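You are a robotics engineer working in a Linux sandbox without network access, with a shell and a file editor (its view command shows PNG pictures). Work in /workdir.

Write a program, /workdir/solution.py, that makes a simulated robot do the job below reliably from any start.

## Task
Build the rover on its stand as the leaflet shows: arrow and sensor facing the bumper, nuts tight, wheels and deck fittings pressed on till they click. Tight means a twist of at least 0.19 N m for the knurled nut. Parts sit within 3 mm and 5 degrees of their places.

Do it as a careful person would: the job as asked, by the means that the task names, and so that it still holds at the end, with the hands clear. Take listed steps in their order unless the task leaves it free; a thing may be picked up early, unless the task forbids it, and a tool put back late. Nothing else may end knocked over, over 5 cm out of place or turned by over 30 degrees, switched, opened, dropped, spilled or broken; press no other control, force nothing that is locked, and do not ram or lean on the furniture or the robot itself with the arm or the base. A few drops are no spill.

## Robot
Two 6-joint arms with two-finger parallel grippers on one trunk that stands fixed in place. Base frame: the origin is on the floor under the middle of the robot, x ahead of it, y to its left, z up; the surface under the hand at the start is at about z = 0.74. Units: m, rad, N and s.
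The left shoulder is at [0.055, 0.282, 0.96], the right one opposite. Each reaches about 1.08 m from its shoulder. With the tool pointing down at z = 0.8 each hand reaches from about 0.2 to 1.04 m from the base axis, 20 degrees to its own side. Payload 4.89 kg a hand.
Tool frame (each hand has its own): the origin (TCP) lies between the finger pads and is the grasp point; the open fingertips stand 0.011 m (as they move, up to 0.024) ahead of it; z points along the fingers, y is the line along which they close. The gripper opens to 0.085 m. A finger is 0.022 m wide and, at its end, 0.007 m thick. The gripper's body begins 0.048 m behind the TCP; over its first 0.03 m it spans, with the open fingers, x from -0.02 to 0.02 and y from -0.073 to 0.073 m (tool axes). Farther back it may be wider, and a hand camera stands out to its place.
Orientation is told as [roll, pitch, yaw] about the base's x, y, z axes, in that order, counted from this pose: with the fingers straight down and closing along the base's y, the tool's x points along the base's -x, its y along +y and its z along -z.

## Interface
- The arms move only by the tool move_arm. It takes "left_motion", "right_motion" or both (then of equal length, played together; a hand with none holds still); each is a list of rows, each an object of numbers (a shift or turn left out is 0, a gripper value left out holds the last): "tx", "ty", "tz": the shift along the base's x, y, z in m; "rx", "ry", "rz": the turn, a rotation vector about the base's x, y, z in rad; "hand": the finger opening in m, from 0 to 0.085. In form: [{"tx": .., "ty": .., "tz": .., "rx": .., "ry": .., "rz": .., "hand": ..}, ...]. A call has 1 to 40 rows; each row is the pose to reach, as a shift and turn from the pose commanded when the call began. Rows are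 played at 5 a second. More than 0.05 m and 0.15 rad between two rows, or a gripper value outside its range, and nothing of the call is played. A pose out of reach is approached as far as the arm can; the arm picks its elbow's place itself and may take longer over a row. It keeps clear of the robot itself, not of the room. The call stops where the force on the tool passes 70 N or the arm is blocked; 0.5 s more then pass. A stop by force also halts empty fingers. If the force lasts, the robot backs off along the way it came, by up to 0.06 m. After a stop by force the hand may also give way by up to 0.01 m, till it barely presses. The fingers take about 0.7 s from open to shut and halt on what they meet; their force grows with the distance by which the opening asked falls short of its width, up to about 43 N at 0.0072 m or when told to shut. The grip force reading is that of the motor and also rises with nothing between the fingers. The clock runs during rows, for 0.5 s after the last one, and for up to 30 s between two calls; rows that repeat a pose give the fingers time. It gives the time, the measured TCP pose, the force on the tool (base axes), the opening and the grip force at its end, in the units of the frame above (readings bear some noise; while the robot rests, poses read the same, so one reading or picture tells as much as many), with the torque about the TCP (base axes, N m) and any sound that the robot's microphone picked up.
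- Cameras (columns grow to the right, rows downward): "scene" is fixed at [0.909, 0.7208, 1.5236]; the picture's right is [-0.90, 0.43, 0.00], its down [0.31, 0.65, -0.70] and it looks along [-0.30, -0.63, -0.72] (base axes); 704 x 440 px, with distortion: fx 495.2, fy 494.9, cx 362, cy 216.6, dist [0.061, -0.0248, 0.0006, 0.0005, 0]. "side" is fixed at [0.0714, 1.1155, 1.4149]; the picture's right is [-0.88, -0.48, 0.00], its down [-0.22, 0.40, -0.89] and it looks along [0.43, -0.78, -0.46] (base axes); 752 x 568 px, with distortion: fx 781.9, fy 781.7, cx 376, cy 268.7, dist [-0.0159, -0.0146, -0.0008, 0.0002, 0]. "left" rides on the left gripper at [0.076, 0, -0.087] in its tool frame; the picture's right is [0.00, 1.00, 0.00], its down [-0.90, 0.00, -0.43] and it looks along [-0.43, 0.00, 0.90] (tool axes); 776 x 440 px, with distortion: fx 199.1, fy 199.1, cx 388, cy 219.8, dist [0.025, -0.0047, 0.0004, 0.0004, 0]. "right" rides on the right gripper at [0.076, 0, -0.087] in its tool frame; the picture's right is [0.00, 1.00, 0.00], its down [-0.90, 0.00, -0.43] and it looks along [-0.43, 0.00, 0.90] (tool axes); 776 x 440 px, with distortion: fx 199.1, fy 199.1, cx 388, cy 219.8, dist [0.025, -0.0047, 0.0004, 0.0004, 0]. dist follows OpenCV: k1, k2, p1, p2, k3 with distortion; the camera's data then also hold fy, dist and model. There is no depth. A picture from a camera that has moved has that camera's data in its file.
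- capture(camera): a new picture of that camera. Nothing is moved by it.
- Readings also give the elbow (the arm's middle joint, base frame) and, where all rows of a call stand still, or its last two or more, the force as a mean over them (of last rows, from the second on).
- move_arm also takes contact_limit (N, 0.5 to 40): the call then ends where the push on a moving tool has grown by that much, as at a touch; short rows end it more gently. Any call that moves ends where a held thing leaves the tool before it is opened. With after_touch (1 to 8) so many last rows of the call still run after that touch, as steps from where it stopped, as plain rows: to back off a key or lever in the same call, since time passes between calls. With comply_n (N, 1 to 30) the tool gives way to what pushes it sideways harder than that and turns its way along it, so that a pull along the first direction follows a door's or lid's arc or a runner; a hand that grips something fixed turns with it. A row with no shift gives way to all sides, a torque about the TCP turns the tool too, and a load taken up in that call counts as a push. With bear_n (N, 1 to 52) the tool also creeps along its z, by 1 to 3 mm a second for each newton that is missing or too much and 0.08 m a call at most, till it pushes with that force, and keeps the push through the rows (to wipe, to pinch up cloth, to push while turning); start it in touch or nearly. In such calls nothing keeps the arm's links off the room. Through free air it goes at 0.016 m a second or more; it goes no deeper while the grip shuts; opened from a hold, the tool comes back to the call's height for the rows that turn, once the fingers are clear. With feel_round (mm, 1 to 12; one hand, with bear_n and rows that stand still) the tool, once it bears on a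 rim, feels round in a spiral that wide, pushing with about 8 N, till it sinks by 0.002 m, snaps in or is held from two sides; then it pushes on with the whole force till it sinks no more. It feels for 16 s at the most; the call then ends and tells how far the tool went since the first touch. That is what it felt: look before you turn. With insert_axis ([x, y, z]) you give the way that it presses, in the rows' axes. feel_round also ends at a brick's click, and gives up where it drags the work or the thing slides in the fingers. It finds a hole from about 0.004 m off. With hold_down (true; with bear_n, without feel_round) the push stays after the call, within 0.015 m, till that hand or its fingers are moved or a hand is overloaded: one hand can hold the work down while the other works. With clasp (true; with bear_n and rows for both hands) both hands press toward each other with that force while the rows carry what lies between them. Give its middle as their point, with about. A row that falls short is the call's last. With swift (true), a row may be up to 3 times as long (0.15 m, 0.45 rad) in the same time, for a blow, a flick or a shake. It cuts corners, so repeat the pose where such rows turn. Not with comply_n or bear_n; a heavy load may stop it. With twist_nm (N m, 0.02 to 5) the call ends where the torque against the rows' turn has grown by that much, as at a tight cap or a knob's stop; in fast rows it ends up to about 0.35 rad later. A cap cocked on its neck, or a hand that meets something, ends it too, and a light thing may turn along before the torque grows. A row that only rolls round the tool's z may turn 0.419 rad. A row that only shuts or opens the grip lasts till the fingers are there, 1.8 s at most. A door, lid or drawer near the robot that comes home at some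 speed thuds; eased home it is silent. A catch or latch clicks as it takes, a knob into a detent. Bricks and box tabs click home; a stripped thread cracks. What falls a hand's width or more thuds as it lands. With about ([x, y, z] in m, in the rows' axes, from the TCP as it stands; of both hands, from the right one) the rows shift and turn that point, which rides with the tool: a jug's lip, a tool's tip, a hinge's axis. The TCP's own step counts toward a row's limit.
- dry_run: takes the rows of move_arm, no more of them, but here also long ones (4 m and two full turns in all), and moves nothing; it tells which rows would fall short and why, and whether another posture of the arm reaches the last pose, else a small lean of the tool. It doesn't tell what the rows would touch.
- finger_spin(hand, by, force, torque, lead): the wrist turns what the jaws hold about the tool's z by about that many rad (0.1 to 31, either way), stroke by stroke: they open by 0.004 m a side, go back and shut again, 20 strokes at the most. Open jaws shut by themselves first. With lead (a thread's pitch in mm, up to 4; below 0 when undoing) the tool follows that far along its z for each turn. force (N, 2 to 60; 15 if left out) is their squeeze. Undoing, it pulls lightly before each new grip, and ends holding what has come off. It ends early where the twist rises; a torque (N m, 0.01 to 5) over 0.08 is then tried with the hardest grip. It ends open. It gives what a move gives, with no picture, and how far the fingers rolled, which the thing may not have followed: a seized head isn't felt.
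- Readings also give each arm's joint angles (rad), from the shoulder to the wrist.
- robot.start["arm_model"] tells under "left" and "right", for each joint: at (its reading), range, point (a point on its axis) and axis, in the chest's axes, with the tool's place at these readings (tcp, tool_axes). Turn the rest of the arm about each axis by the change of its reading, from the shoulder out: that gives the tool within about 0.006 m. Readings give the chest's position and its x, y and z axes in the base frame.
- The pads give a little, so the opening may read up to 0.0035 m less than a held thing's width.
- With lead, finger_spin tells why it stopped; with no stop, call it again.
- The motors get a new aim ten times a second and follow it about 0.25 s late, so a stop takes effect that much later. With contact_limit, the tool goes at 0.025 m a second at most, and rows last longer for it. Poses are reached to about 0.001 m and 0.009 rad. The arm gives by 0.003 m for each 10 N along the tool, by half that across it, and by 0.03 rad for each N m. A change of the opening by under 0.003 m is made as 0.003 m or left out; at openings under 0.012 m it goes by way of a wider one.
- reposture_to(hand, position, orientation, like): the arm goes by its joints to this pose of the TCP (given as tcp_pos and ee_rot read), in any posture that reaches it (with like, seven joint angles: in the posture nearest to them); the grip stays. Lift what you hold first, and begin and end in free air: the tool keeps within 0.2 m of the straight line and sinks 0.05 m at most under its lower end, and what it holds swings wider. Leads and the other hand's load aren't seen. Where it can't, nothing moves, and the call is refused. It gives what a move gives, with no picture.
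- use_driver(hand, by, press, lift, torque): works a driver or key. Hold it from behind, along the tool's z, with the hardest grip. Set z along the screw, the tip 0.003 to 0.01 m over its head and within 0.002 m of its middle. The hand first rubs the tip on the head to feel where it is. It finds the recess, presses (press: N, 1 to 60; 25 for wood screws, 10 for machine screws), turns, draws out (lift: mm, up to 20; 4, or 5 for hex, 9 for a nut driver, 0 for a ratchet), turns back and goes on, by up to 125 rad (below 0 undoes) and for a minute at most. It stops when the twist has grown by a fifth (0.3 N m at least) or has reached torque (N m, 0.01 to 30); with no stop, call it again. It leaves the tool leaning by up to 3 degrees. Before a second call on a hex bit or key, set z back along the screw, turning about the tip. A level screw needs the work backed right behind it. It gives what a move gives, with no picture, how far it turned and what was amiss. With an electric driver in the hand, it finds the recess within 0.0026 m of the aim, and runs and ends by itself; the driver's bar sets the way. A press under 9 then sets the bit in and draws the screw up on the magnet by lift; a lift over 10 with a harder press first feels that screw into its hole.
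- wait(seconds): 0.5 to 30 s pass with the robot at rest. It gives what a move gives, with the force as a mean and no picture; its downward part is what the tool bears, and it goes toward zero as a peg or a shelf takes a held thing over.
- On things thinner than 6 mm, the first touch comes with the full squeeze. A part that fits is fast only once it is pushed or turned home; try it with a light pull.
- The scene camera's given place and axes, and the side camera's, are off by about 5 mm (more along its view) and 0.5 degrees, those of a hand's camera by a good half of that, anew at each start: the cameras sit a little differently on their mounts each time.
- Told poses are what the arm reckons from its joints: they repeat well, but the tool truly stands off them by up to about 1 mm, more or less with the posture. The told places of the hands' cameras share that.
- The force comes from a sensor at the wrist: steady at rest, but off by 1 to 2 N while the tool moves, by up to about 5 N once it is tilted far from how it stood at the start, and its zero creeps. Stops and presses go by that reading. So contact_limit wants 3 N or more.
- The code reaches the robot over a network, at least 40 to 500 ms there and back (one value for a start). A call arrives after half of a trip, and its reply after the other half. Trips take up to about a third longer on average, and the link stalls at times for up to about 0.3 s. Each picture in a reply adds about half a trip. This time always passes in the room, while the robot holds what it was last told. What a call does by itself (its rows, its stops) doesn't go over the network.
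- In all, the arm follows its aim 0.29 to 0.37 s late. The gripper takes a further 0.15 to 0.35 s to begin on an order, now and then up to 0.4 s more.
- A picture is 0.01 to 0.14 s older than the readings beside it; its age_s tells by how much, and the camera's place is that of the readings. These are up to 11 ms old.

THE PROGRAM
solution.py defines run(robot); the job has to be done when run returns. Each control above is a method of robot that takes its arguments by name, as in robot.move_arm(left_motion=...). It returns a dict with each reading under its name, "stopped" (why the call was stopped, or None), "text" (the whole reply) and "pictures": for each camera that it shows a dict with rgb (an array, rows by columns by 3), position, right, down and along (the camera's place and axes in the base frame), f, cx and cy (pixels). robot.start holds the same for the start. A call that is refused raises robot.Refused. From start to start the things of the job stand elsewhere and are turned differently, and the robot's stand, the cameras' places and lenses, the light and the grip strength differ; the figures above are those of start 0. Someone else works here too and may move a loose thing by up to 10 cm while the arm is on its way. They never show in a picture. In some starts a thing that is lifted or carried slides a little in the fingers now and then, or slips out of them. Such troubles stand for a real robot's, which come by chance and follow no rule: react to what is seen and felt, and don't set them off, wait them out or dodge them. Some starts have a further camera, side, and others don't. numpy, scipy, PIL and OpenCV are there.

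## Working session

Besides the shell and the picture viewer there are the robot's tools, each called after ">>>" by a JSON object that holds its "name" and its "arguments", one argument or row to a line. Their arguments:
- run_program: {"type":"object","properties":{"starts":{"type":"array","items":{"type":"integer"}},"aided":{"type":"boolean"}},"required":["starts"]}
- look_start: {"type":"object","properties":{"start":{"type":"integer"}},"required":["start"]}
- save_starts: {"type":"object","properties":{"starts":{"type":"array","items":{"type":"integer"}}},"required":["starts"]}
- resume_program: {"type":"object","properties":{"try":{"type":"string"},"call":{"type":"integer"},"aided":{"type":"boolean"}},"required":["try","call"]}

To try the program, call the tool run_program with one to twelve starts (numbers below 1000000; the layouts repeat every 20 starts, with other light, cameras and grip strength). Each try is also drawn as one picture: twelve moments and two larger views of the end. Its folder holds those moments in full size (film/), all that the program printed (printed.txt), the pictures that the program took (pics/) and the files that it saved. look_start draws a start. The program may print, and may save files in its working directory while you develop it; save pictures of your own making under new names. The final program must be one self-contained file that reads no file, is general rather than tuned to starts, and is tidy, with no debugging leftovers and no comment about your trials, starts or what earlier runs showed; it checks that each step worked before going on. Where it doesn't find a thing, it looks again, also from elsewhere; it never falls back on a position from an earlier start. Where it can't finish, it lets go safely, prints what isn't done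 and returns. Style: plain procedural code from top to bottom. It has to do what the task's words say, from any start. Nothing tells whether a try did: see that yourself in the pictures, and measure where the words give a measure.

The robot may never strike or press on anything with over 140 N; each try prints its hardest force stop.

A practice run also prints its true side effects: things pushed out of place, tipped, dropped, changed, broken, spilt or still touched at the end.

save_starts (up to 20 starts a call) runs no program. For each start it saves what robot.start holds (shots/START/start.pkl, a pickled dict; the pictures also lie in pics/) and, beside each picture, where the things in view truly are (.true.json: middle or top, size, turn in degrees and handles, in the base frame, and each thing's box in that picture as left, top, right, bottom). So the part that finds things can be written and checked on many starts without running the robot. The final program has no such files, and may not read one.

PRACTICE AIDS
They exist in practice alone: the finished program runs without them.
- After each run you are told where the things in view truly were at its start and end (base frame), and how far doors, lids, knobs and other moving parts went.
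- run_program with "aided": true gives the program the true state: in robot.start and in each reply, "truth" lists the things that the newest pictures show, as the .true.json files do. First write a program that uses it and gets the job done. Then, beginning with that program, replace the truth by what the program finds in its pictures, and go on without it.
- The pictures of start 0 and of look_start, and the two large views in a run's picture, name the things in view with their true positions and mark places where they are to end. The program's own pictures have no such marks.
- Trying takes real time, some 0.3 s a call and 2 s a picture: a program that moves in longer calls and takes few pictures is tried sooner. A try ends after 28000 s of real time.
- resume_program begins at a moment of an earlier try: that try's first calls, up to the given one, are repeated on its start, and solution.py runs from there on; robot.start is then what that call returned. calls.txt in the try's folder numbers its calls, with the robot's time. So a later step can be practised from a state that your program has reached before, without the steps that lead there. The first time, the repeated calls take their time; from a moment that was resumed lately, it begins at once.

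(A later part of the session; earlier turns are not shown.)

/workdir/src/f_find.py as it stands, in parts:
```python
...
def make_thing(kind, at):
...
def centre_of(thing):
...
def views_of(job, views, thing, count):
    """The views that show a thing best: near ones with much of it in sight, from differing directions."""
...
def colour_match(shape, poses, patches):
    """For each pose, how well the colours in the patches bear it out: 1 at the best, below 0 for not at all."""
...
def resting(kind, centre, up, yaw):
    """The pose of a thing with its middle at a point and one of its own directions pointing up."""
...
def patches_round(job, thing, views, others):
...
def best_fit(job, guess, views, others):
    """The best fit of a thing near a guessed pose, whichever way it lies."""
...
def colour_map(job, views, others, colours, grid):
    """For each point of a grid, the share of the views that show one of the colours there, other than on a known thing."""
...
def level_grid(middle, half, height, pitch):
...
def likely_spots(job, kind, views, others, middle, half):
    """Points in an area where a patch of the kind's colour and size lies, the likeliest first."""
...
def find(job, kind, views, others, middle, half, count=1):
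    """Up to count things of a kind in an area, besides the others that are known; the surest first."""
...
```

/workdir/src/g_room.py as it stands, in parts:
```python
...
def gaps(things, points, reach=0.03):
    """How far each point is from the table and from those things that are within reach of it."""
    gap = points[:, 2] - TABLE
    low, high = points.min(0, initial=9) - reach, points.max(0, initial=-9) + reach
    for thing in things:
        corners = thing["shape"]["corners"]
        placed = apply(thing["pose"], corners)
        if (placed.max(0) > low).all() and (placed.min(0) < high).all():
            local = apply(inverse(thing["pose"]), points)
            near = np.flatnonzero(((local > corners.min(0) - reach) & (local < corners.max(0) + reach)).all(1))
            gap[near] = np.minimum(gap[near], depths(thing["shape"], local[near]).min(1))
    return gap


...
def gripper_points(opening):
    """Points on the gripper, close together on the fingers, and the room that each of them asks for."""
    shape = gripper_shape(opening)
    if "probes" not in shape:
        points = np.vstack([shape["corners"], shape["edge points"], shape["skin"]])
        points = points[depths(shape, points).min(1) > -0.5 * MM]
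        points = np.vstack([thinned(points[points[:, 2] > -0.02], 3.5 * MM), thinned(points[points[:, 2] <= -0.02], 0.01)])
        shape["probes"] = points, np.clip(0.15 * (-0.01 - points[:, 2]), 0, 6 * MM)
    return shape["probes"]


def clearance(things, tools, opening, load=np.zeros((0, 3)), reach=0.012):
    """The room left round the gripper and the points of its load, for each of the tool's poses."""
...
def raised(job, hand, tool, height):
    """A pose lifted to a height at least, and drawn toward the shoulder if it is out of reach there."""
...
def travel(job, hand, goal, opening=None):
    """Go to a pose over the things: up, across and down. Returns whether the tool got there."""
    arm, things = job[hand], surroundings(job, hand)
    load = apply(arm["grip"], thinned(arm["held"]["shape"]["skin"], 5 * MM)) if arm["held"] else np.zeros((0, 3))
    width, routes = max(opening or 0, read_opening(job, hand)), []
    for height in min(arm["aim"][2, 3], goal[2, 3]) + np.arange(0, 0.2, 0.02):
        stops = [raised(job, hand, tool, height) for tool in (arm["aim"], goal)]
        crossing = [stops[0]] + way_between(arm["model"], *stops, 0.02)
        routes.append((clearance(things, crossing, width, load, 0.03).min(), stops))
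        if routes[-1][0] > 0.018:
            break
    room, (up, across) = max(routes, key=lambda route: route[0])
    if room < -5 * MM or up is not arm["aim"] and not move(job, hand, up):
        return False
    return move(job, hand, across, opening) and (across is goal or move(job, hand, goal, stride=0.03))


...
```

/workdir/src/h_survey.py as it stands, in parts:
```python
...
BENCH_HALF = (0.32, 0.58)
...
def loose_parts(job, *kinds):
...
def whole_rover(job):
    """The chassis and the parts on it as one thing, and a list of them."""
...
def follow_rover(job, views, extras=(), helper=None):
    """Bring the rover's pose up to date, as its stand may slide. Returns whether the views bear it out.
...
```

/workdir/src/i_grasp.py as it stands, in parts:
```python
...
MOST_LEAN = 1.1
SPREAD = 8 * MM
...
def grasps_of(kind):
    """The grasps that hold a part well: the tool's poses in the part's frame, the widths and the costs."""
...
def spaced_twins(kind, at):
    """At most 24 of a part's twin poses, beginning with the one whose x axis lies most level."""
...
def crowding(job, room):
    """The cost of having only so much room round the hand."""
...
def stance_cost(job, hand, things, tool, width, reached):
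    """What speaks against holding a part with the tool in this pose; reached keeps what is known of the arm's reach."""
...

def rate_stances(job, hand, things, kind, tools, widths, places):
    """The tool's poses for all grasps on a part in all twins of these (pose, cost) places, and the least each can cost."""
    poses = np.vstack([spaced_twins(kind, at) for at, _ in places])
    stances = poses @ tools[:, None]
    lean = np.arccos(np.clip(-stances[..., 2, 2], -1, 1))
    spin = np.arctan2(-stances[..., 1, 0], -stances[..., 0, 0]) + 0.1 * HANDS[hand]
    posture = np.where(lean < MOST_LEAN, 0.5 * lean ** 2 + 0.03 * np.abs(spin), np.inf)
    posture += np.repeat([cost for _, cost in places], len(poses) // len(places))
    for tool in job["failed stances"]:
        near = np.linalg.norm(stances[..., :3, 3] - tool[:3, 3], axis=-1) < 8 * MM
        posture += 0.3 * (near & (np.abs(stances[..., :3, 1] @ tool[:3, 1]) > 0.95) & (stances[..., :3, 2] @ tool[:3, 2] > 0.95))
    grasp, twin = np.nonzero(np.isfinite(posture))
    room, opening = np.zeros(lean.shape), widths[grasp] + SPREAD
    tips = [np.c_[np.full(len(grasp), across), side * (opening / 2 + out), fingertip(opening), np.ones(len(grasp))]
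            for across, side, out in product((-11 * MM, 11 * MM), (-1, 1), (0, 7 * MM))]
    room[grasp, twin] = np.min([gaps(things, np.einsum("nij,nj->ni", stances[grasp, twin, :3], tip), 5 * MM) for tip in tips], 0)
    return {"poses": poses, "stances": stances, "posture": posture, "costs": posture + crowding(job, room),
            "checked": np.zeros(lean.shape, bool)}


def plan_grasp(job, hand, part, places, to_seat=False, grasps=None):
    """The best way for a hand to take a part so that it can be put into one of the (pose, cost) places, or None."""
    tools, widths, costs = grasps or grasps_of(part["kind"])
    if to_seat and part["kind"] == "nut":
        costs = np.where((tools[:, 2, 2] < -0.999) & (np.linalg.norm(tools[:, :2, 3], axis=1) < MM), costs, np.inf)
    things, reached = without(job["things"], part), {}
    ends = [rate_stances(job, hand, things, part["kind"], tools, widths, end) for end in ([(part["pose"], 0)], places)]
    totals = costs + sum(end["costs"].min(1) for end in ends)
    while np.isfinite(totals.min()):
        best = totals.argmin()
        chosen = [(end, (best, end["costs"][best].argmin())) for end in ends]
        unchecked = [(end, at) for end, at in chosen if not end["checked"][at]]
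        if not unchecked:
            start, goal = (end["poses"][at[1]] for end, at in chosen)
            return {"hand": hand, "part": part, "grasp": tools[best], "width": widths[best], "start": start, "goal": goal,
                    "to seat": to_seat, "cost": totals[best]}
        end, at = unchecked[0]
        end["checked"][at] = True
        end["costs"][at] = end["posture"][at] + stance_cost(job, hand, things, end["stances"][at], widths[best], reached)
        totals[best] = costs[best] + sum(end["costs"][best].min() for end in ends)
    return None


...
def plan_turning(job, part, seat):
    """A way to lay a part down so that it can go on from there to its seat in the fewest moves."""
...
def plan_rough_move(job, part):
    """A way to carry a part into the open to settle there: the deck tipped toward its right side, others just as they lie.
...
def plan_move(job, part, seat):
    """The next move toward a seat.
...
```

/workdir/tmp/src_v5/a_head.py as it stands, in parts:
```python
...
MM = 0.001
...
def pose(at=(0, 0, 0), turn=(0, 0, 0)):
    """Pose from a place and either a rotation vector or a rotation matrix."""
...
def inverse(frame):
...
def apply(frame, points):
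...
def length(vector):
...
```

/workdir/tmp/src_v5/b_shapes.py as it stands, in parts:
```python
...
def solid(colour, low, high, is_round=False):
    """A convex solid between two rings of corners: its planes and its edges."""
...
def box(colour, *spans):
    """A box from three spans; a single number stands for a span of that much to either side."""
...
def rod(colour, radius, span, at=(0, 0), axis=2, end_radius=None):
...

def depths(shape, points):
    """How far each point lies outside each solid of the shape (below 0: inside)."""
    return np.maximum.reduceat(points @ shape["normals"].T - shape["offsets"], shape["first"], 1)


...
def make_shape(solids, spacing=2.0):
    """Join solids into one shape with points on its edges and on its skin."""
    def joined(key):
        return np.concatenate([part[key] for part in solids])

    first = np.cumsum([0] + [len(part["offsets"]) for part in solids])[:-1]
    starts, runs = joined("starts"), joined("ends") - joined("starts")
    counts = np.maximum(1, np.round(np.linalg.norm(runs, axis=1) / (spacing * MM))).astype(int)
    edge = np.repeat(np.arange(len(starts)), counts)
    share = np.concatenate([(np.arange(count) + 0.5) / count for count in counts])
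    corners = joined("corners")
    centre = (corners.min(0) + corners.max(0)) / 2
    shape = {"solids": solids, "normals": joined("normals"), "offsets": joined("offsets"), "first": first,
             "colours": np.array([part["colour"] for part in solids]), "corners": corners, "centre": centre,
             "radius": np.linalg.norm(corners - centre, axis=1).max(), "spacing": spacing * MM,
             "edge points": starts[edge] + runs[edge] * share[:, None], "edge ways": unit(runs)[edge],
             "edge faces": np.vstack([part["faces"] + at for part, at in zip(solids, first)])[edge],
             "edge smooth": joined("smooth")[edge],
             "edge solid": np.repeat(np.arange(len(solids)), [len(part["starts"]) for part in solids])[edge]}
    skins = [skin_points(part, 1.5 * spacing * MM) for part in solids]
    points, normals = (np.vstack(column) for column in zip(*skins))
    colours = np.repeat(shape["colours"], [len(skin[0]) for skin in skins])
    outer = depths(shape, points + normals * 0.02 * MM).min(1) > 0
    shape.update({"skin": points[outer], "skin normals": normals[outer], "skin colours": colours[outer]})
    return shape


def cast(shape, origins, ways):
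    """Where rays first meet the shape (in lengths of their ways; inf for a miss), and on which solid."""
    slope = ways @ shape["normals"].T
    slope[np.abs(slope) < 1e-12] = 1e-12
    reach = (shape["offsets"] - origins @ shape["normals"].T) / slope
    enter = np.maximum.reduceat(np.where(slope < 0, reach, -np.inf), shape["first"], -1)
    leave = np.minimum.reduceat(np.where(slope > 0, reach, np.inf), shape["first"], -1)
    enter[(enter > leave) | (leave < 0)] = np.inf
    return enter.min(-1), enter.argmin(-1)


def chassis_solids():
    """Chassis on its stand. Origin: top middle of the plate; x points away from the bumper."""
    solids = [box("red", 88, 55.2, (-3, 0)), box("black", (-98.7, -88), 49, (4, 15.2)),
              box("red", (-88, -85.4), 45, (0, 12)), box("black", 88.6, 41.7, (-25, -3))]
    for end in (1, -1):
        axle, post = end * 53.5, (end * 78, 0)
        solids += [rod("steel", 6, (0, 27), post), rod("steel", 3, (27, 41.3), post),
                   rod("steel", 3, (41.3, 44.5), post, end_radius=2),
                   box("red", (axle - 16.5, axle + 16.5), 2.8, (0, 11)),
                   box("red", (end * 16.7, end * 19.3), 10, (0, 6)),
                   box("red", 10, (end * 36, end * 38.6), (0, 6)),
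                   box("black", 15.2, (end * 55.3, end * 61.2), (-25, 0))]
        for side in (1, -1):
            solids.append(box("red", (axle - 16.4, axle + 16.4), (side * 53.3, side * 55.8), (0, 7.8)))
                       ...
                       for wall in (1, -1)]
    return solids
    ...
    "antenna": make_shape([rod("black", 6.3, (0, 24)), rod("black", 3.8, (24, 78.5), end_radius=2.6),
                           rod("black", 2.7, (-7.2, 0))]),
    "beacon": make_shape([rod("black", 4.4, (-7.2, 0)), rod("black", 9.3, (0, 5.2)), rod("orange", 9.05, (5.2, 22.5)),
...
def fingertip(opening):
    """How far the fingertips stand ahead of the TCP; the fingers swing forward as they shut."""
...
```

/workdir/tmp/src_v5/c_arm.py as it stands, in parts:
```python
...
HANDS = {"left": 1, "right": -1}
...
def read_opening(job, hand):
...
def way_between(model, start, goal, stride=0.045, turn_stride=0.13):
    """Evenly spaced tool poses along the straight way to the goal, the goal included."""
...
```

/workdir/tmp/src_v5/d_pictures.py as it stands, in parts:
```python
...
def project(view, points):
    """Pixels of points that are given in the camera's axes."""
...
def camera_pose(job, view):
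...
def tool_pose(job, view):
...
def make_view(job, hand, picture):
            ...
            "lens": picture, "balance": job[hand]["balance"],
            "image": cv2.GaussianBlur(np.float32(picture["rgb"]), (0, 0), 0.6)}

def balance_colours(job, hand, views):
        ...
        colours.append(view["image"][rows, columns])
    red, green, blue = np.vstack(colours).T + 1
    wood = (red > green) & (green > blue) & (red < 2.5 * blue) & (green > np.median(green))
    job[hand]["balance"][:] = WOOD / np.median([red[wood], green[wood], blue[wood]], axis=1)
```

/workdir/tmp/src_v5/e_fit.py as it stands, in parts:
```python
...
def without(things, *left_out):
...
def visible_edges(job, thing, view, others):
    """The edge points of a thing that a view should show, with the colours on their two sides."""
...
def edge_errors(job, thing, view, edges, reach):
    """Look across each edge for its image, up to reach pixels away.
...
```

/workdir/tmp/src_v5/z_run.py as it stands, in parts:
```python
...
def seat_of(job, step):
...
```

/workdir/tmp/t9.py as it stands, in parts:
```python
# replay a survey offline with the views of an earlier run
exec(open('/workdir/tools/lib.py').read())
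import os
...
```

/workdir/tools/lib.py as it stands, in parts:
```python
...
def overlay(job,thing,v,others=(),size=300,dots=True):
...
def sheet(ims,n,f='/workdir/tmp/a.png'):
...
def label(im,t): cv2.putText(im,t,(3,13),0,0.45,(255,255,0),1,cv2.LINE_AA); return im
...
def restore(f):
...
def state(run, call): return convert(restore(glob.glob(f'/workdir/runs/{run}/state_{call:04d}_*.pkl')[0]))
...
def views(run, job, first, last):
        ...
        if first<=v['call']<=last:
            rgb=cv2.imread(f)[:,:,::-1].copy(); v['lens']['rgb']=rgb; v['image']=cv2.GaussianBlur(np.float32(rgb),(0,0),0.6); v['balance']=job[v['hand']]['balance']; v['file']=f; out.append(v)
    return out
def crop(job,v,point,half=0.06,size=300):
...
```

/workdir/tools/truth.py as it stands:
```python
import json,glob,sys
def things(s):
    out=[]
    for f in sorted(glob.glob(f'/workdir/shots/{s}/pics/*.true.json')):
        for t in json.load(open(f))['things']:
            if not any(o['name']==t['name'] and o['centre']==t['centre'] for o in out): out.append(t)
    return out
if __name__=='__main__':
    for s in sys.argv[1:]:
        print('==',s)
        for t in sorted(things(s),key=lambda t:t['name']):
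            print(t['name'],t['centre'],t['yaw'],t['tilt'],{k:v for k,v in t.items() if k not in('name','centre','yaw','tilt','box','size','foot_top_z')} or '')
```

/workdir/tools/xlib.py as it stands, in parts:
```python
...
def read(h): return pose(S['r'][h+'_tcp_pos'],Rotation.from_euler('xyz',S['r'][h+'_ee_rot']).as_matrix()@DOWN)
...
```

View /workdir/tmp/a.png

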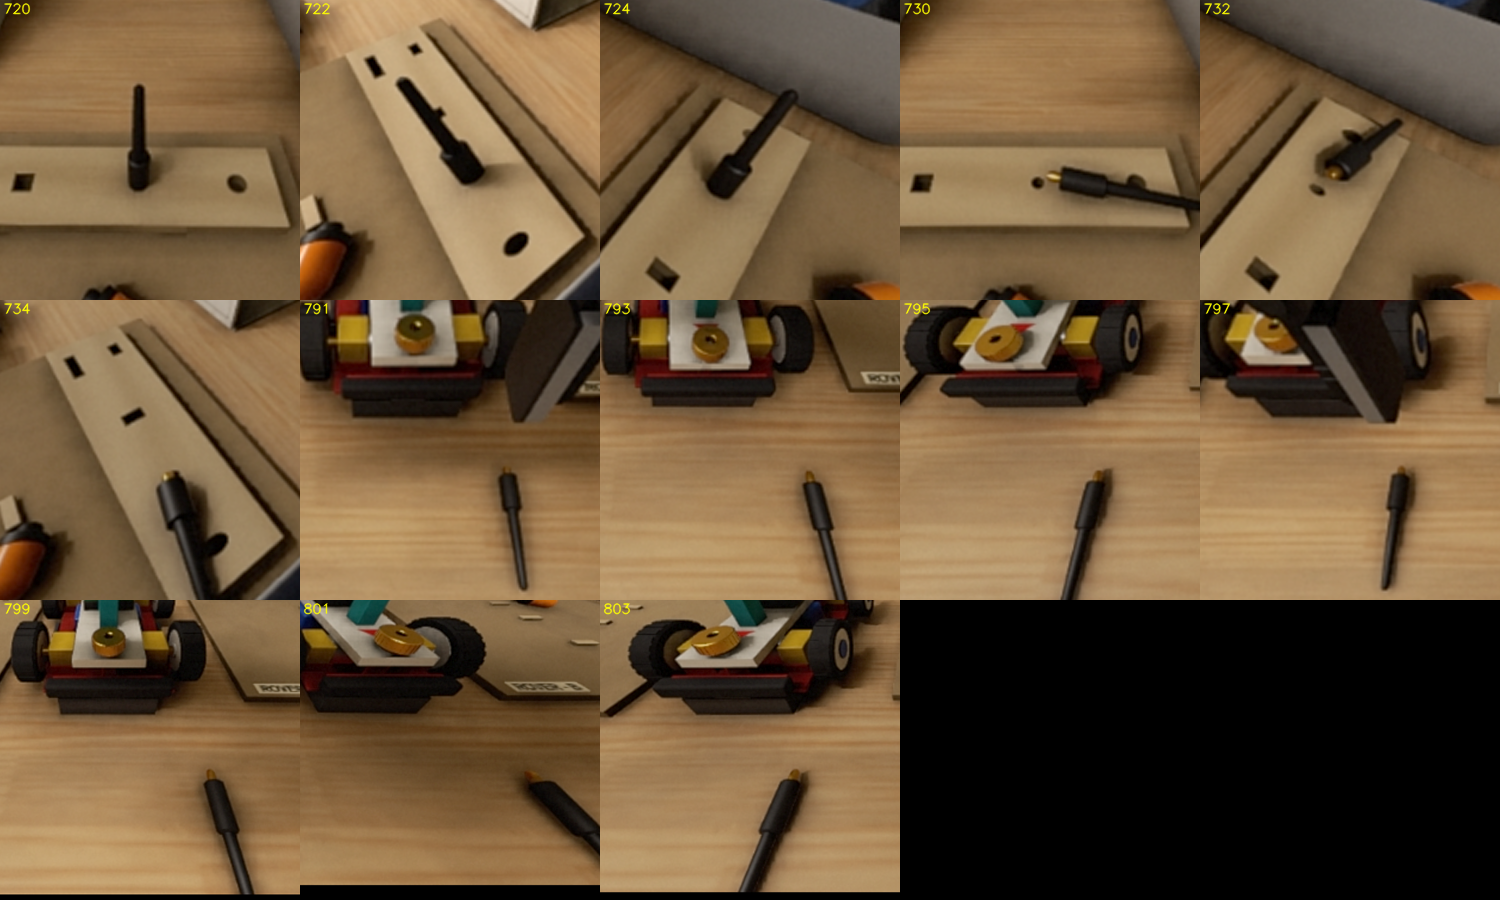

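```bash
cd /workdir && cat > tmp/t8.py <<'E'
exec(open('/workdir/tools/lib.py').read())
run='022_start319'
job=state(run,803); V=views(run,job,790,797); false=loose_parts(job,'antenna')[0]; job['things']=without(job['things'],false)
mid=np.array([.530,-.079,.8])
sp=likely_spots(job,'antenna',V,job['things'],mid,(0.2,0.25))
for p in sp[:14]:
    f=[best_fit(job,make_thing('antenna',resting('antenna',p,Z,0)),V,job['things']) for i in range(3)]
    print((p*1000).round(),[(round(float(x['match']),2),(centre_of(x)*1000).round()) for x in f])
W=views(run,job,799,803)
f=best_fit(job,false,W,job['things']); print(f['match'],colour_match(f['shape'],f['pose'][None],patches_round(job,f,W,job['things'])), gaps(job['things'],apply(f['pose'],f['shape']['skin'])).min())
sheet([overlay(job,f,v,job['things'],400) for v in W]+[overlay(job,job['chassis'],v,without(job['things'],job['chassis']),400) for v in W],3)
# the travel
job=state(run,718); ant=loose_parts(job,'antenna')[0]
start=tool_pose(job,views(run,job,724,724)[0]); goal=pose((.8232,-.3427,.8301),Rotation.from_euler('xyz',[179.9,14.9,-167.1],degrees=True).as_matrix())
for h in (0.83,0.85,0.87,0.89):
    stops=[raised(job,'right',t,h) for t in (start,goal)]; cr=way_between(job['right']['model'],*stops,0.02)
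    print(h,[clearance(job['things'],cr,o,reach=0.03).round(3)*1000 for o in (0.085,0.021)])
E
export OMP_NUM_THREADS=1 OPENBLAS_NUM_THREADS=1; python3 tmp/t8.py
```

```text
[672. -26. 808.] [(0.31, array([674., -35., 795.])), (0.29, array([674., -25., 800.])), (0.27, array([672., -22., 805.]))]
[591. -26. 782.] [(0.88, array([610., -11., 740.])), (0.0, array([591., -26., 782.])), (0.0, array([591., -26., 782.]))]
[633.  49. 782.] [(0.0, array([633.,  49., 782.])), (0.0, array([633.,  49., 782.])), (0.0, array([633.,  49., 782.]))]
[612. -56. 808.] [(0.0, array([612., -56., 808.])), (0.0, array([612., -56., 808.])), (0.0, array([612., -56., 808.]))]
[ 531. -104.  808.] [(0.0, array([ 531., -104.,  808.])), (0.0, array([ 531., -104.,  808.])), (0.0, array([ 531., -104.,  808.]))]
[600.   4. 758.] [(0.89, array([610., -11., 741.])), (0.89, array([609., -11., 742.])), (0.89, array([610., -11., 741.]))]
[621. -44. 782.] [(0.0, array([621., -44., 782.])), (0.0, array([621., -44., 782.])), (0.0, array([621., -44., 782.]))]
[675. -44. 782.] [(0.0, array([675., -44., 782.])), (0.3, array([676., -30., 804.])), (0.47, array([671., -41., 781.]))]
[594. -92. 808.] [(0.0, array([594., -92., 808.])), (0.0, array([594., -92., 808.])), (0.0, array([594., -92., 808.]))]
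[609. -80. 782.] [(0.0, array([609., -80., 782.])), (0.0, array([609., -80., 782.])), (0.0, array([609., -80., 782.]))]
[723. -71. 758.] [(0.48, array([735., -69., 768.])), (0.0, array([723., -71., 758.])), (0.5, array([729., -69., 764.]))]
[681. -92. 808.] [(0.0, array([681., -92., 808.])), (0.0, array([681., -92., 808.])), (0.0, array([681., -92., 808.]))]
[615.  46. 808.] [(0.0, array([615.,  46., 808.])), (0.0, array([615.,  46., 808.])), (0.0, array([615.,  46., 808.]))]
[531. -56. 808.] [(0.0, array([531., -56., 808.])), (0.0, array([531., -56., 808.])), (0.0, array([531., -56., 808.]))]
0.8844000811437307 [0.38] -0.004254458195645391
0.83 [array([30., 30., 30., 30., 30., 29., 19., 10., 18., 28., 30.]), array([30., 30., 30., 30., 30., 30., 26., 10., -2., -1.,  7.])]
0.85 [array([30., 30., 30., 30., 30., 30., 30., 24., 18., 29., 30.]), array([30., 30., 30., 30., 30., 30., 27., 17.,  3., -1.,  7.])]
0.87 [array([30., 30., 30., 30., 30., 30., 30., 30., 30., 30., 30.]), array([30., 30., 30., 30., 30., 30., 30., 25., 19., 13., 10.])]
0.89 [array([30., 30., 30., 30., 30., 30., 30., 30., 30., 30., 30.]), array([30., 30., 30., 30., 30., 30., 30., 30., 30., 30., 27.])]
```

View /workdir/tmp/a.png

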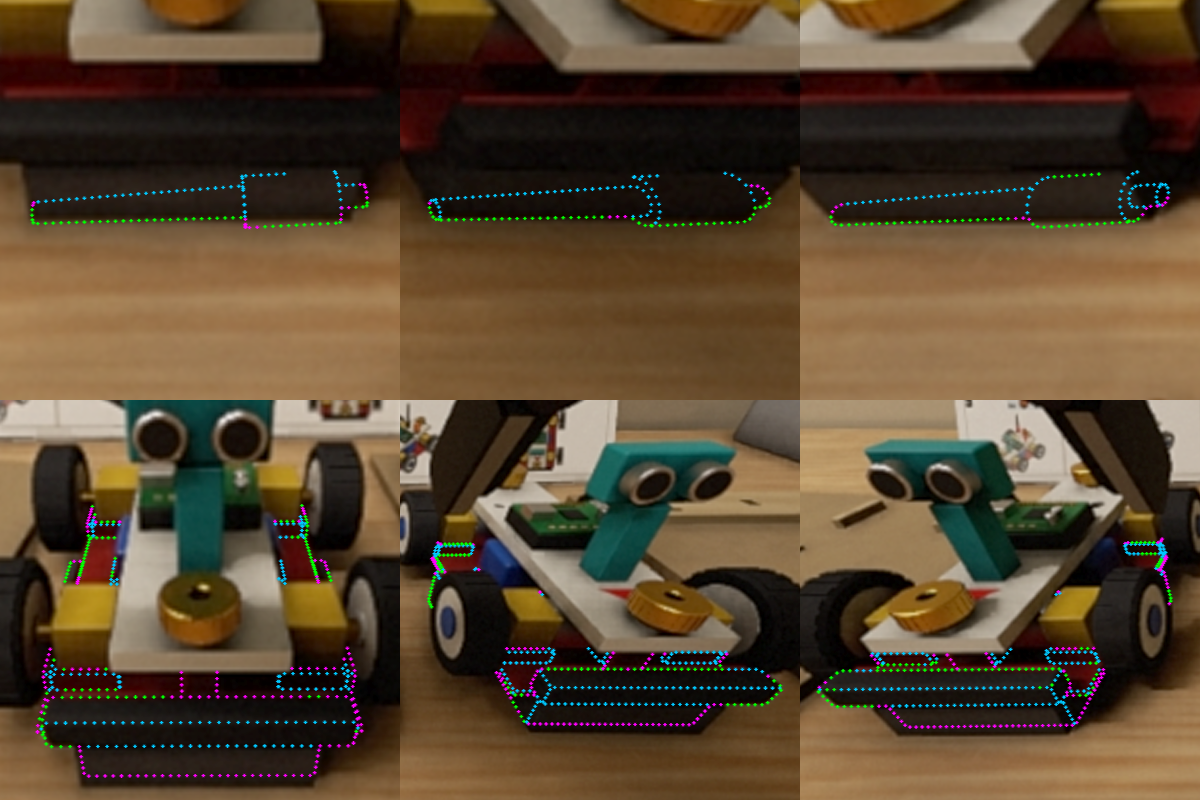

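```bash
cd /workdir && cat > tmp/t8.py <<'E'
exec(open('/workdir/tools/lib.py').read())
run='022_start301'
f=sorted(glob.glob(f'/workdir/runs/{run}/state_*'))[0]; job=restore(f); V=views(run,job,20,62)
ch=job['chassis']; W=views_of(job,V,ch,8)
def big(v,local):
    p=apply(ch['pose'],np.array(local)*MM); im=crop(job,v,p,0.06,400)
    C=camera_pose(job,v); q=apply(inverse(C),p); c=project(v,q); s=400/(2*0.06*v['lens']['f']/q[2])
    e=visible_edges(job,ch,v,[]); u=project(v,apply(inverse(C)@ch['pose'],ch['shape']['edge points'][e['chosen']]))
    for x in 399-((u-c)*s+200): cv2.circle(im,(int(x[0]*8),int(x[1]*8)),7,(0,255,0),-1,cv2.LINE_AA,3)
    return label(im,str(v['call']))
sheet([big(v,(-88,0,-10)) for v in W[:8]]+[big(v,(88,0,-10)) for v in W[:4]],4)
E
cat > tmp/t10.py <<'E'
exec(open('/workdir/tools/lib.py').read())
import tracemalloc,resource
print('base',resource.getrusage(0).ru_maxrss/1024)
run='022_start319'; job=state(run,935); V=views(run,job,928,935)
def m(name,f):
    tracemalloc.start(); t=time.time(); r=f(); print(name,round(tracemalloc.get_traced_memory()[1]/1e6),'MB',round(time.time()-t,1)); tracemalloc.stop(); return r
m('rover',lambda:whole_rover(job)); m('follow',lambda:follow_rover(job,V))
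b=loose_parts(job,'beacon')[0]; seat=seat_of(job,job['steps'][-1])
m('grasps',lambda:grasps_of('beacon')); m('plan',lambda:plan_move(job,b,seat)); m('turn',lambda:plan_turning(job,b,seat)); m('rough',lambda:plan_rough_move(job,b))
m('findrover',lambda:find(job,'rover',V,[],centre_of(job['chassis']),(0.2,0.2)))
m('find',lambda:find(job,'nut',V,job['things'],centre_of(job['chassis']),BENCH_HALF))
job=state(run,749); a=loose_parts(job,'antenna')[0]; seat=seat_of(job,job['steps'][-2]); m('antenna',lambda:plan_move(job,a,seat))
job=state(run,301); a=loose_parts(job,'nut')[0]; seat=seat_of(job,job['steps'][6]); m('nut',lambda:plan_turning(job,a,seat))
print('max',resource.getrusage(0).ru_maxrss/1024)
E
export OMP_NUM_THREADS=1 OPENBLAS_NUM_THREADS=1; python3 tmp/t8.py; python3 tmp/t10.py
```

```text
base 175.65234375
rover 207 MB 0.7
follow 300 MB 2.1
grasps 11 MB 3.1
plan 80 MB 0.9
turn 248 MB 13.7
rough 138 MB 5.4
findrover 23 MB 0.2
find 19 MB 1.4
antenna 110 MB 19.1
nut 80 MB 7.0
max 446.31640625
```

View /workdir/tmp/a.png

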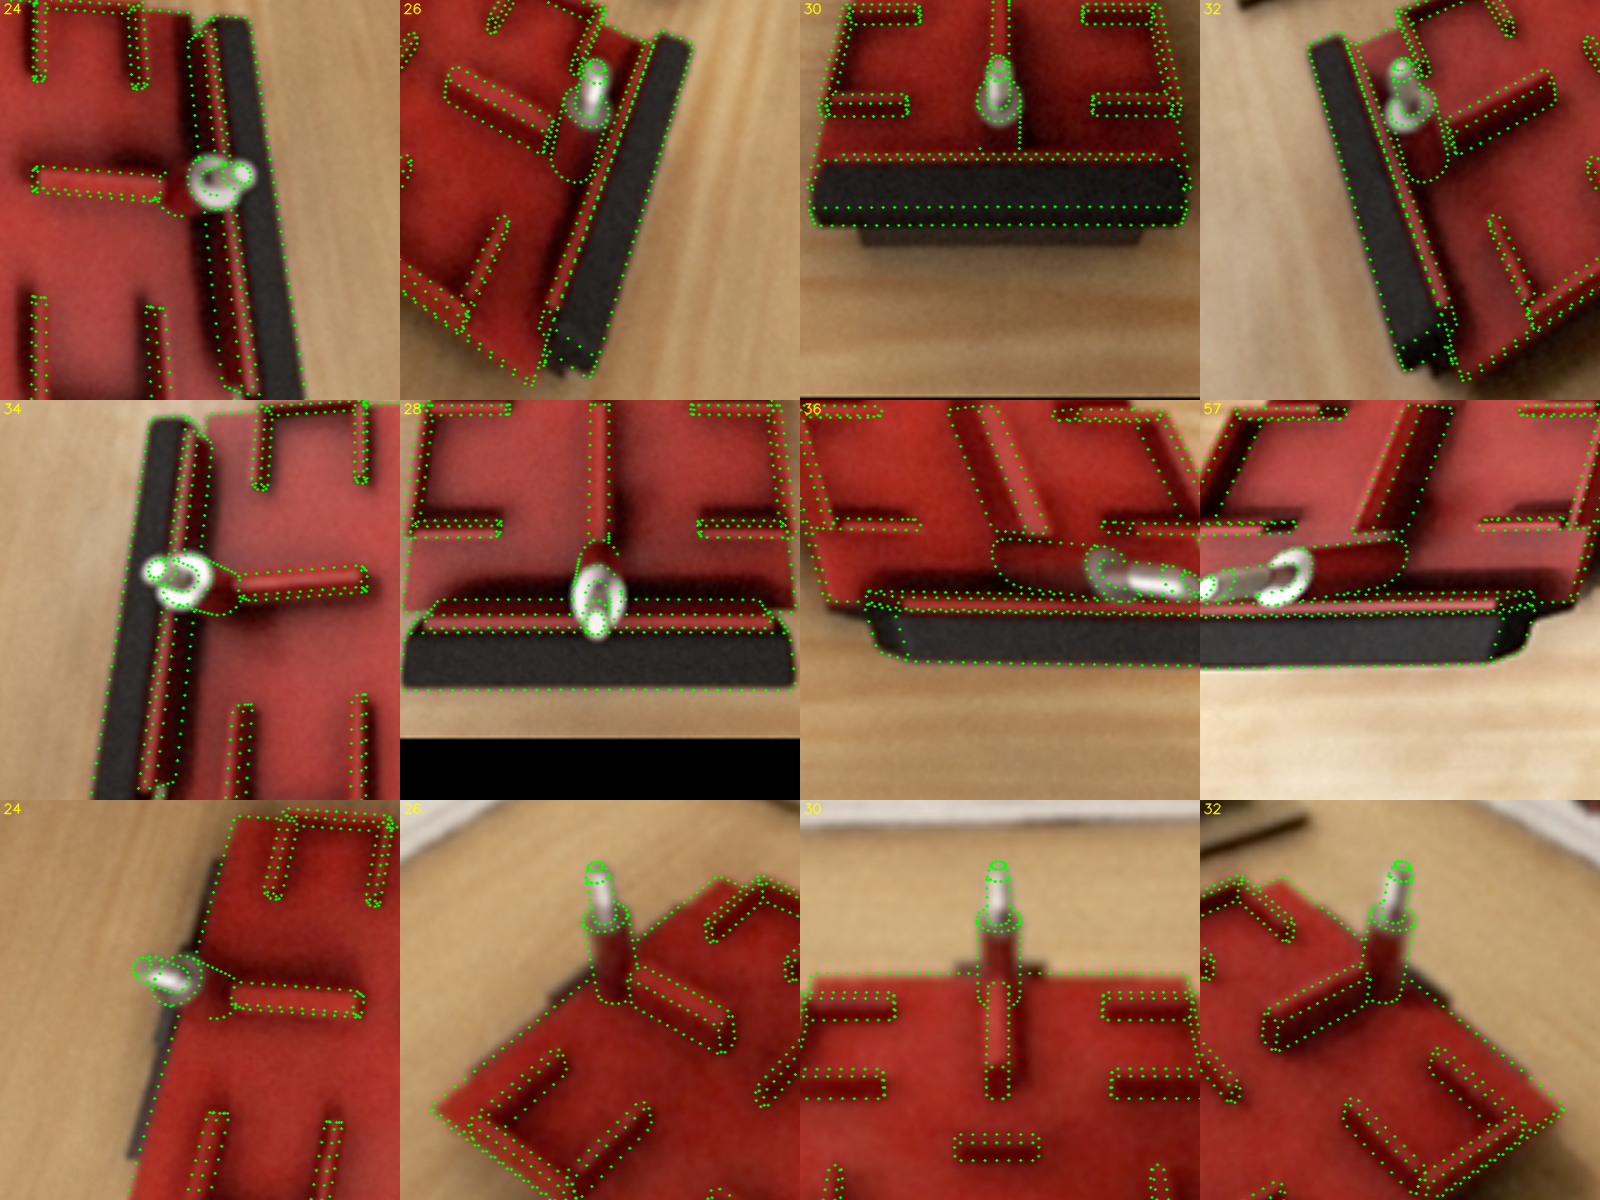

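```bash
cd /workdir && cat > tmp/t8.py <<'E'
exec(open('/workdir/tools/lib.py').read())
S=chassis_solids(); rest=make_shape(S[:3]+S[4:],3)
for run,call,a,b in (('022_start319',803,799,803),('022_start301',None,20,62),('022_start303',None,20,62)):
    job=state(run,call) if call else restore(sorted(glob.glob(f'/workdir/runs/{run}/state_*'))[0]); V=views(run,job,a,b); ch=job['chassis']
    others=[dict(ch,shape=rest)]+without(job['things'],ch)
    for end in (-1,1):
        out=[]
        for L in (90,92,94,96,98):
            th={'shape':make_shape([box('black',(end*60,end*L),41.7,(-25,-3))],2),'pose':ch['pose']}; num=den=0
            for v in V:
                e=visible_edges(job,th,v,others)
                if len(e['chosen']):
                    t=edge_errors(job,th,v,e,4); s=t['slopes']@ch['pose'][:3,0]*end; w=t['weights']*(np.abs(th['shape']['edge points'][e['chosen'],0])>(L-0.1)*MM)
                    num+=(w*s*t['errors']).sum(); den+=(w*s*s).sum()
            out.append(round(L+num/max(den,1e-9)*1000,1))
        print(run,end,out)
E
export OMP_NUM_THREADS=1 OPENBLAS_NUM_THREADS=1; python3 tmp/t8.py
```

```text
022_start319 -1 [np.float64(92.5), np.float64(93.7), np.float64(93.9), np.float64(94.2), np.float64(94.7)]
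022_start319 1 [np.float64(90.0), np.float64(92.0), np.float64(94.0), np.float64(96.0), np.float64(98.0)]
022_start301 -1 [np.float64(89.6), np.float64(93.9), np.float64(94.1), np.float64(94.4), np.float64(97.4)]
022_start301 1 [np.float64(91.5), np.float64(93.1), np.float64(93.8), np.float64(95.1), np.float64(97.0)]
022_start303 -1 [np.float64(89.6), np.float64(93.4), np.float64(93.7), np.float64(94.2), np.float64(97.3)]
022_start303 1 [np.float64(90.9), np.float64(93.6), np.float64(94.1), np.float64(95.2), np.float64(96.9)]
```

```bash
cd /workdir && cp -r src tmp/src_v6 && python3 - <<'E'
def sub(f,a,b,n=1):
    s=open(f).read(); assert s.count(a)==n,(f,a,s.count(a)); open(f,'w').write(s.replace(a,b))
B='src/b_shapes.py'
sub(B,'''def depths(shape, points):
    """How far each point lies outside each solid of the shape (below 0: inside)."""
    return np.maximum.reduceat(points @ shape["normals"].T - shape["offsets"], shape["first"], 1)
''','''def batches(shape, rows):
    """Points or rays in batches, so that the tables of them against all the shape's planes stay small."""
    size = 100_000 // len(shape["offsets"])
    return [rows[start:start + size] for start in range(0, len(rows) or 1, size)]


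def depths(shape, points):
    """How far each point lies outside the shape (below 0: inside)."""
    return np.concatenate([np.maximum.reduceat(batch @ shape["normals"].T - shape["offsets"], shape["first"], 1).min(1)
                           for batch in batches(shape, points)])
''')
sub(B,'''depths(shape, points + normals * 0.02 * MM).min(1) > 0''','''depths(shape, points + normals * 0.02 * MM) > 0''')
sub(B,'''def cast(shape, origins, ways):
    """Where rays first meet the shape (in lengths of their ways; inf for a miss), and on which solid."""
    slope = ways @ shape["normals"].T
    slope[np.abs(slope) < 1e-12] = 1e-12
    reach = (shape["offsets"] - origins @ shape["normals"].T) / slope
    enter = np.maximum.reduceat(np.where(slope < 0, reach, -np.inf), shape["first"], -1)
    leave = np.minimum.reduceat(np.where(slope > 0, reach, np.inf), shape["first"], -1)
    enter[(enter > leave) | (leave < 0)] = np.inf
    return enter.min(-1), enter.argmin(-1)
''','''def cast(shape, origin, ways):
    """Where rays from a point first meet the shape (in lengths of their ways; inf for a miss), and on which solid."""
    hits, solids = [], []
    for batch in batches(shape, ways):
        slope = batch @ shape["normals"].T
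        slope[np.abs(slope) < 1e-12] = 1e-12
        reach = (shape["offsets"] - shape["normals"] @ origin) / slope
        enter = np.maximum.reduceat(np.where(slope < 0, reach, -np.inf), shape["first"], 1)
        leave = np.minimum.reduceat(np.where(slope > 0, reach, np.inf), shape["first"], 1)
        enter[(enter > leave) | (leave < 0)] = np.inf
        hits.append(enter.min(1))
        solids.append(enter.argmin(1))
    return np.concatenate(hits), np.concatenate(solids)
''')
sub(B,'''box("black", 88.6, 41.7, (-25, -3))]''','''box("black", 94, 41.7, (-25, -3))]''')
sub(B,'''                   box("black", 15.2, (end * 55.3, end * 61.2), (-25, 0))]''','''                   box("black", (end * 88.1, end * 94), 15.2, (-3, 0)),
                   box("black", 15.2, (end * 55.3, end * 61.2), (-25, 0))]''')
sub(B,'''                           rod("black", 2.7, (-7.2, 0))]),''','''                           rod("brass", 2.7, (-7.2, 0))]),''')
G='src/g_room.py'
sub(G,'''depths(thing["shape"], local[near]).min(1))''','''depths(thing["shape"], local[near]))''')
sub(G,'''depths(shape, points).min(1) > -0.5 * MM''','''depths(shape, points) > -0.5 * MM''')
sub(G,'''    width, routes = max(opening or 0, read_opening(job, hand)), []
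''','''    widths, routes = {read_opening(job, hand), opening or read_opening(job, hand)}, []
''')
sub(G,'''        routes.append((clearance(things, crossing, width, load, 0.03).min(), stops))''','''        routes.append((min(clearance(things, crossing, width, load, 0.03).min() for width in widths), stops))''')
D='src/d_pictures.py'
sub(D,'''cv2.GaussianBlur(np.float32(picture["rgb"]), (0, 0), 0.6)}''','''cv2.GaussianBlur(np.array(picture["rgb"], np.uint8), (0, 0), 0.6)}''')
sub(D,'''np.vstack(colours).T + 1
''','''np.vstack(colours).T + 1.0
''')
sub('tools/lib.py','''cv2.GaussianBlur(np.float32(rgb),(0,0),0.6)''','''cv2.GaussianBlur(rgb,(0,0),0.6)''')
I='src/i_grasp.py'
s=open(I).read(); a=s.index('def rate_stances'); b=s.index('def plan_grasp')
s=s[:a]+'''def rate_stances(job, hand, things, kind, tools, widths, places):
    """For all grasps on a part in all twins of these (pose, cost) places: the cost of the posture, and the least in all."""
    poses = np.vstack([spaced_twins(kind, at) for at, _ in places])
    place_costs = np.repeat([cost for _, cost in places], len(poses) // len(places))
    postures, costs = np.full((2, len(tools), len(poses)), np.inf)
    for twins_here in np.array_split(np.arange(len(poses)), len(places)):
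        stances = poses[twins_here] @ tools[:, None]
        grasp, twin = np.nonzero(-stances[..., 2, 2] > np.cos(MOST_LEAN))
        stances, twin, opening = stances[grasp, twin, :3], twins_here[twin], widths[grasp] + SPREAD
        lean = np.arccos(np.minimum(-stances[:, 2, 2], 1))
        spin = np.arctan2(-stances[:, 1, 0], -stances[:, 0, 0]) + 0.1 * HANDS[hand]
        posture = 0.5 * lean ** 2 + 0.03 * np.abs(spin) + place_costs[twin]
        for tool in job["failed stances"]:
            near = np.linalg.norm(stances[..., 3] - tool[:3, 3], axis=1) < 8 * MM
            posture += 0.3 * (near & (np.abs(stances[..., 1] @ tool[:3, 1]) > 0.95) & (stances[..., 2] @ tool[:3, 2] > 0.95))
        tips = [np.c_[np.full(len(grasp), across), side * (opening / 2 + out), fingertip(opening), np.ones(len(grasp))]
                for across, side, out in product((-11 * MM, 11 * MM), (-1, 1), (0, 7 * MM))]
        room = np.min([gaps(things, np.einsum("nij,nj->ni", stances, tip), 5 * MM) for tip in tips], 0)
        postures[grasp, twin], costs[grasp, twin] = posture, posture + crowding(job, room)
    return {"poses": poses, "postures": postures, "costs": costs, "checked": np.zeros(costs.shape, bool)}


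'''+s[b:]
open(I,'w').write(s)
sub(I,'''        end["costs"][at] = end["posture"][at] + stance_cost(job, hand, things, end["stances"][at], widths[best], reached)
''','''        stance = end["poses"][at[1]] @ tools[best]
        end["costs"][at] = end["postures"][at] + stance_cost(job, hand, things, stance, widths[best], reached)
''')
E
export OMP_NUM_THREADS=1 OPENBLAS_NUM_THREADS=1; python3 tmp/t10.py
cat > tmp/t8.py <<'E'
exec(open('/workdir/tools/lib.py').read())
run='022_start319'
job=state(run,803); V=views(run,job,790,797); false=loose_parts(job,'antenna')[0]; job['things']=without(job['things'],false)
mid=np.array([.530,-.079,.8]); true=np.array([.514,-.079,.747])
for h in (0.004,0.008,0.012,0.018,0.024):
    grid=level_grid(mid,(0.2,0.25),h,0.003); sh=colour_map(job,V,job['things'],'black',grid); m=gaussian_filter(sh,0.8)-gaussian_filter(sh,0.008/0.003)
    near=np.linalg.norm((grid-true)[...,:2],axis=-1)<0.04; print(h,m[near].max().round(3),sh[near].max().round(2),m[~near].max().round(3))
sp=likely_spots(job,'antenna',V,job['things'],mid,(0.2,0.25)); print(len(sp),[i for i,p in enumerate(sp) if length(p-true)<0.04])
W=views(run,job,799,803); f=best_fit(job,false,W,job['things']); print('false',f['match'])
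E
python3 tmp/t8.py
```

```text
base 175.5625
rover 4 MB 1.1
follow 11 MB 2.2
grasps 4 MB 2.8
plan 19 MB 1.0
turn 35 MB 9.1
rough 21 MB 6.4
findrover 11 MB 0.3
find 19 MB 1.7
antenna 17 MB 20.3
nut 14 MB 7.1
max 182.48046875
0.004 0.544 0.98 0.282
0.008 0.567 0.98 0.295
0.012 0.491 0.98 0.257
0.018 0.256 0.74 0.284
0.024 0.24 0.51 0.287
42 [14, 15, 23]
false 0.5866095342448275
```

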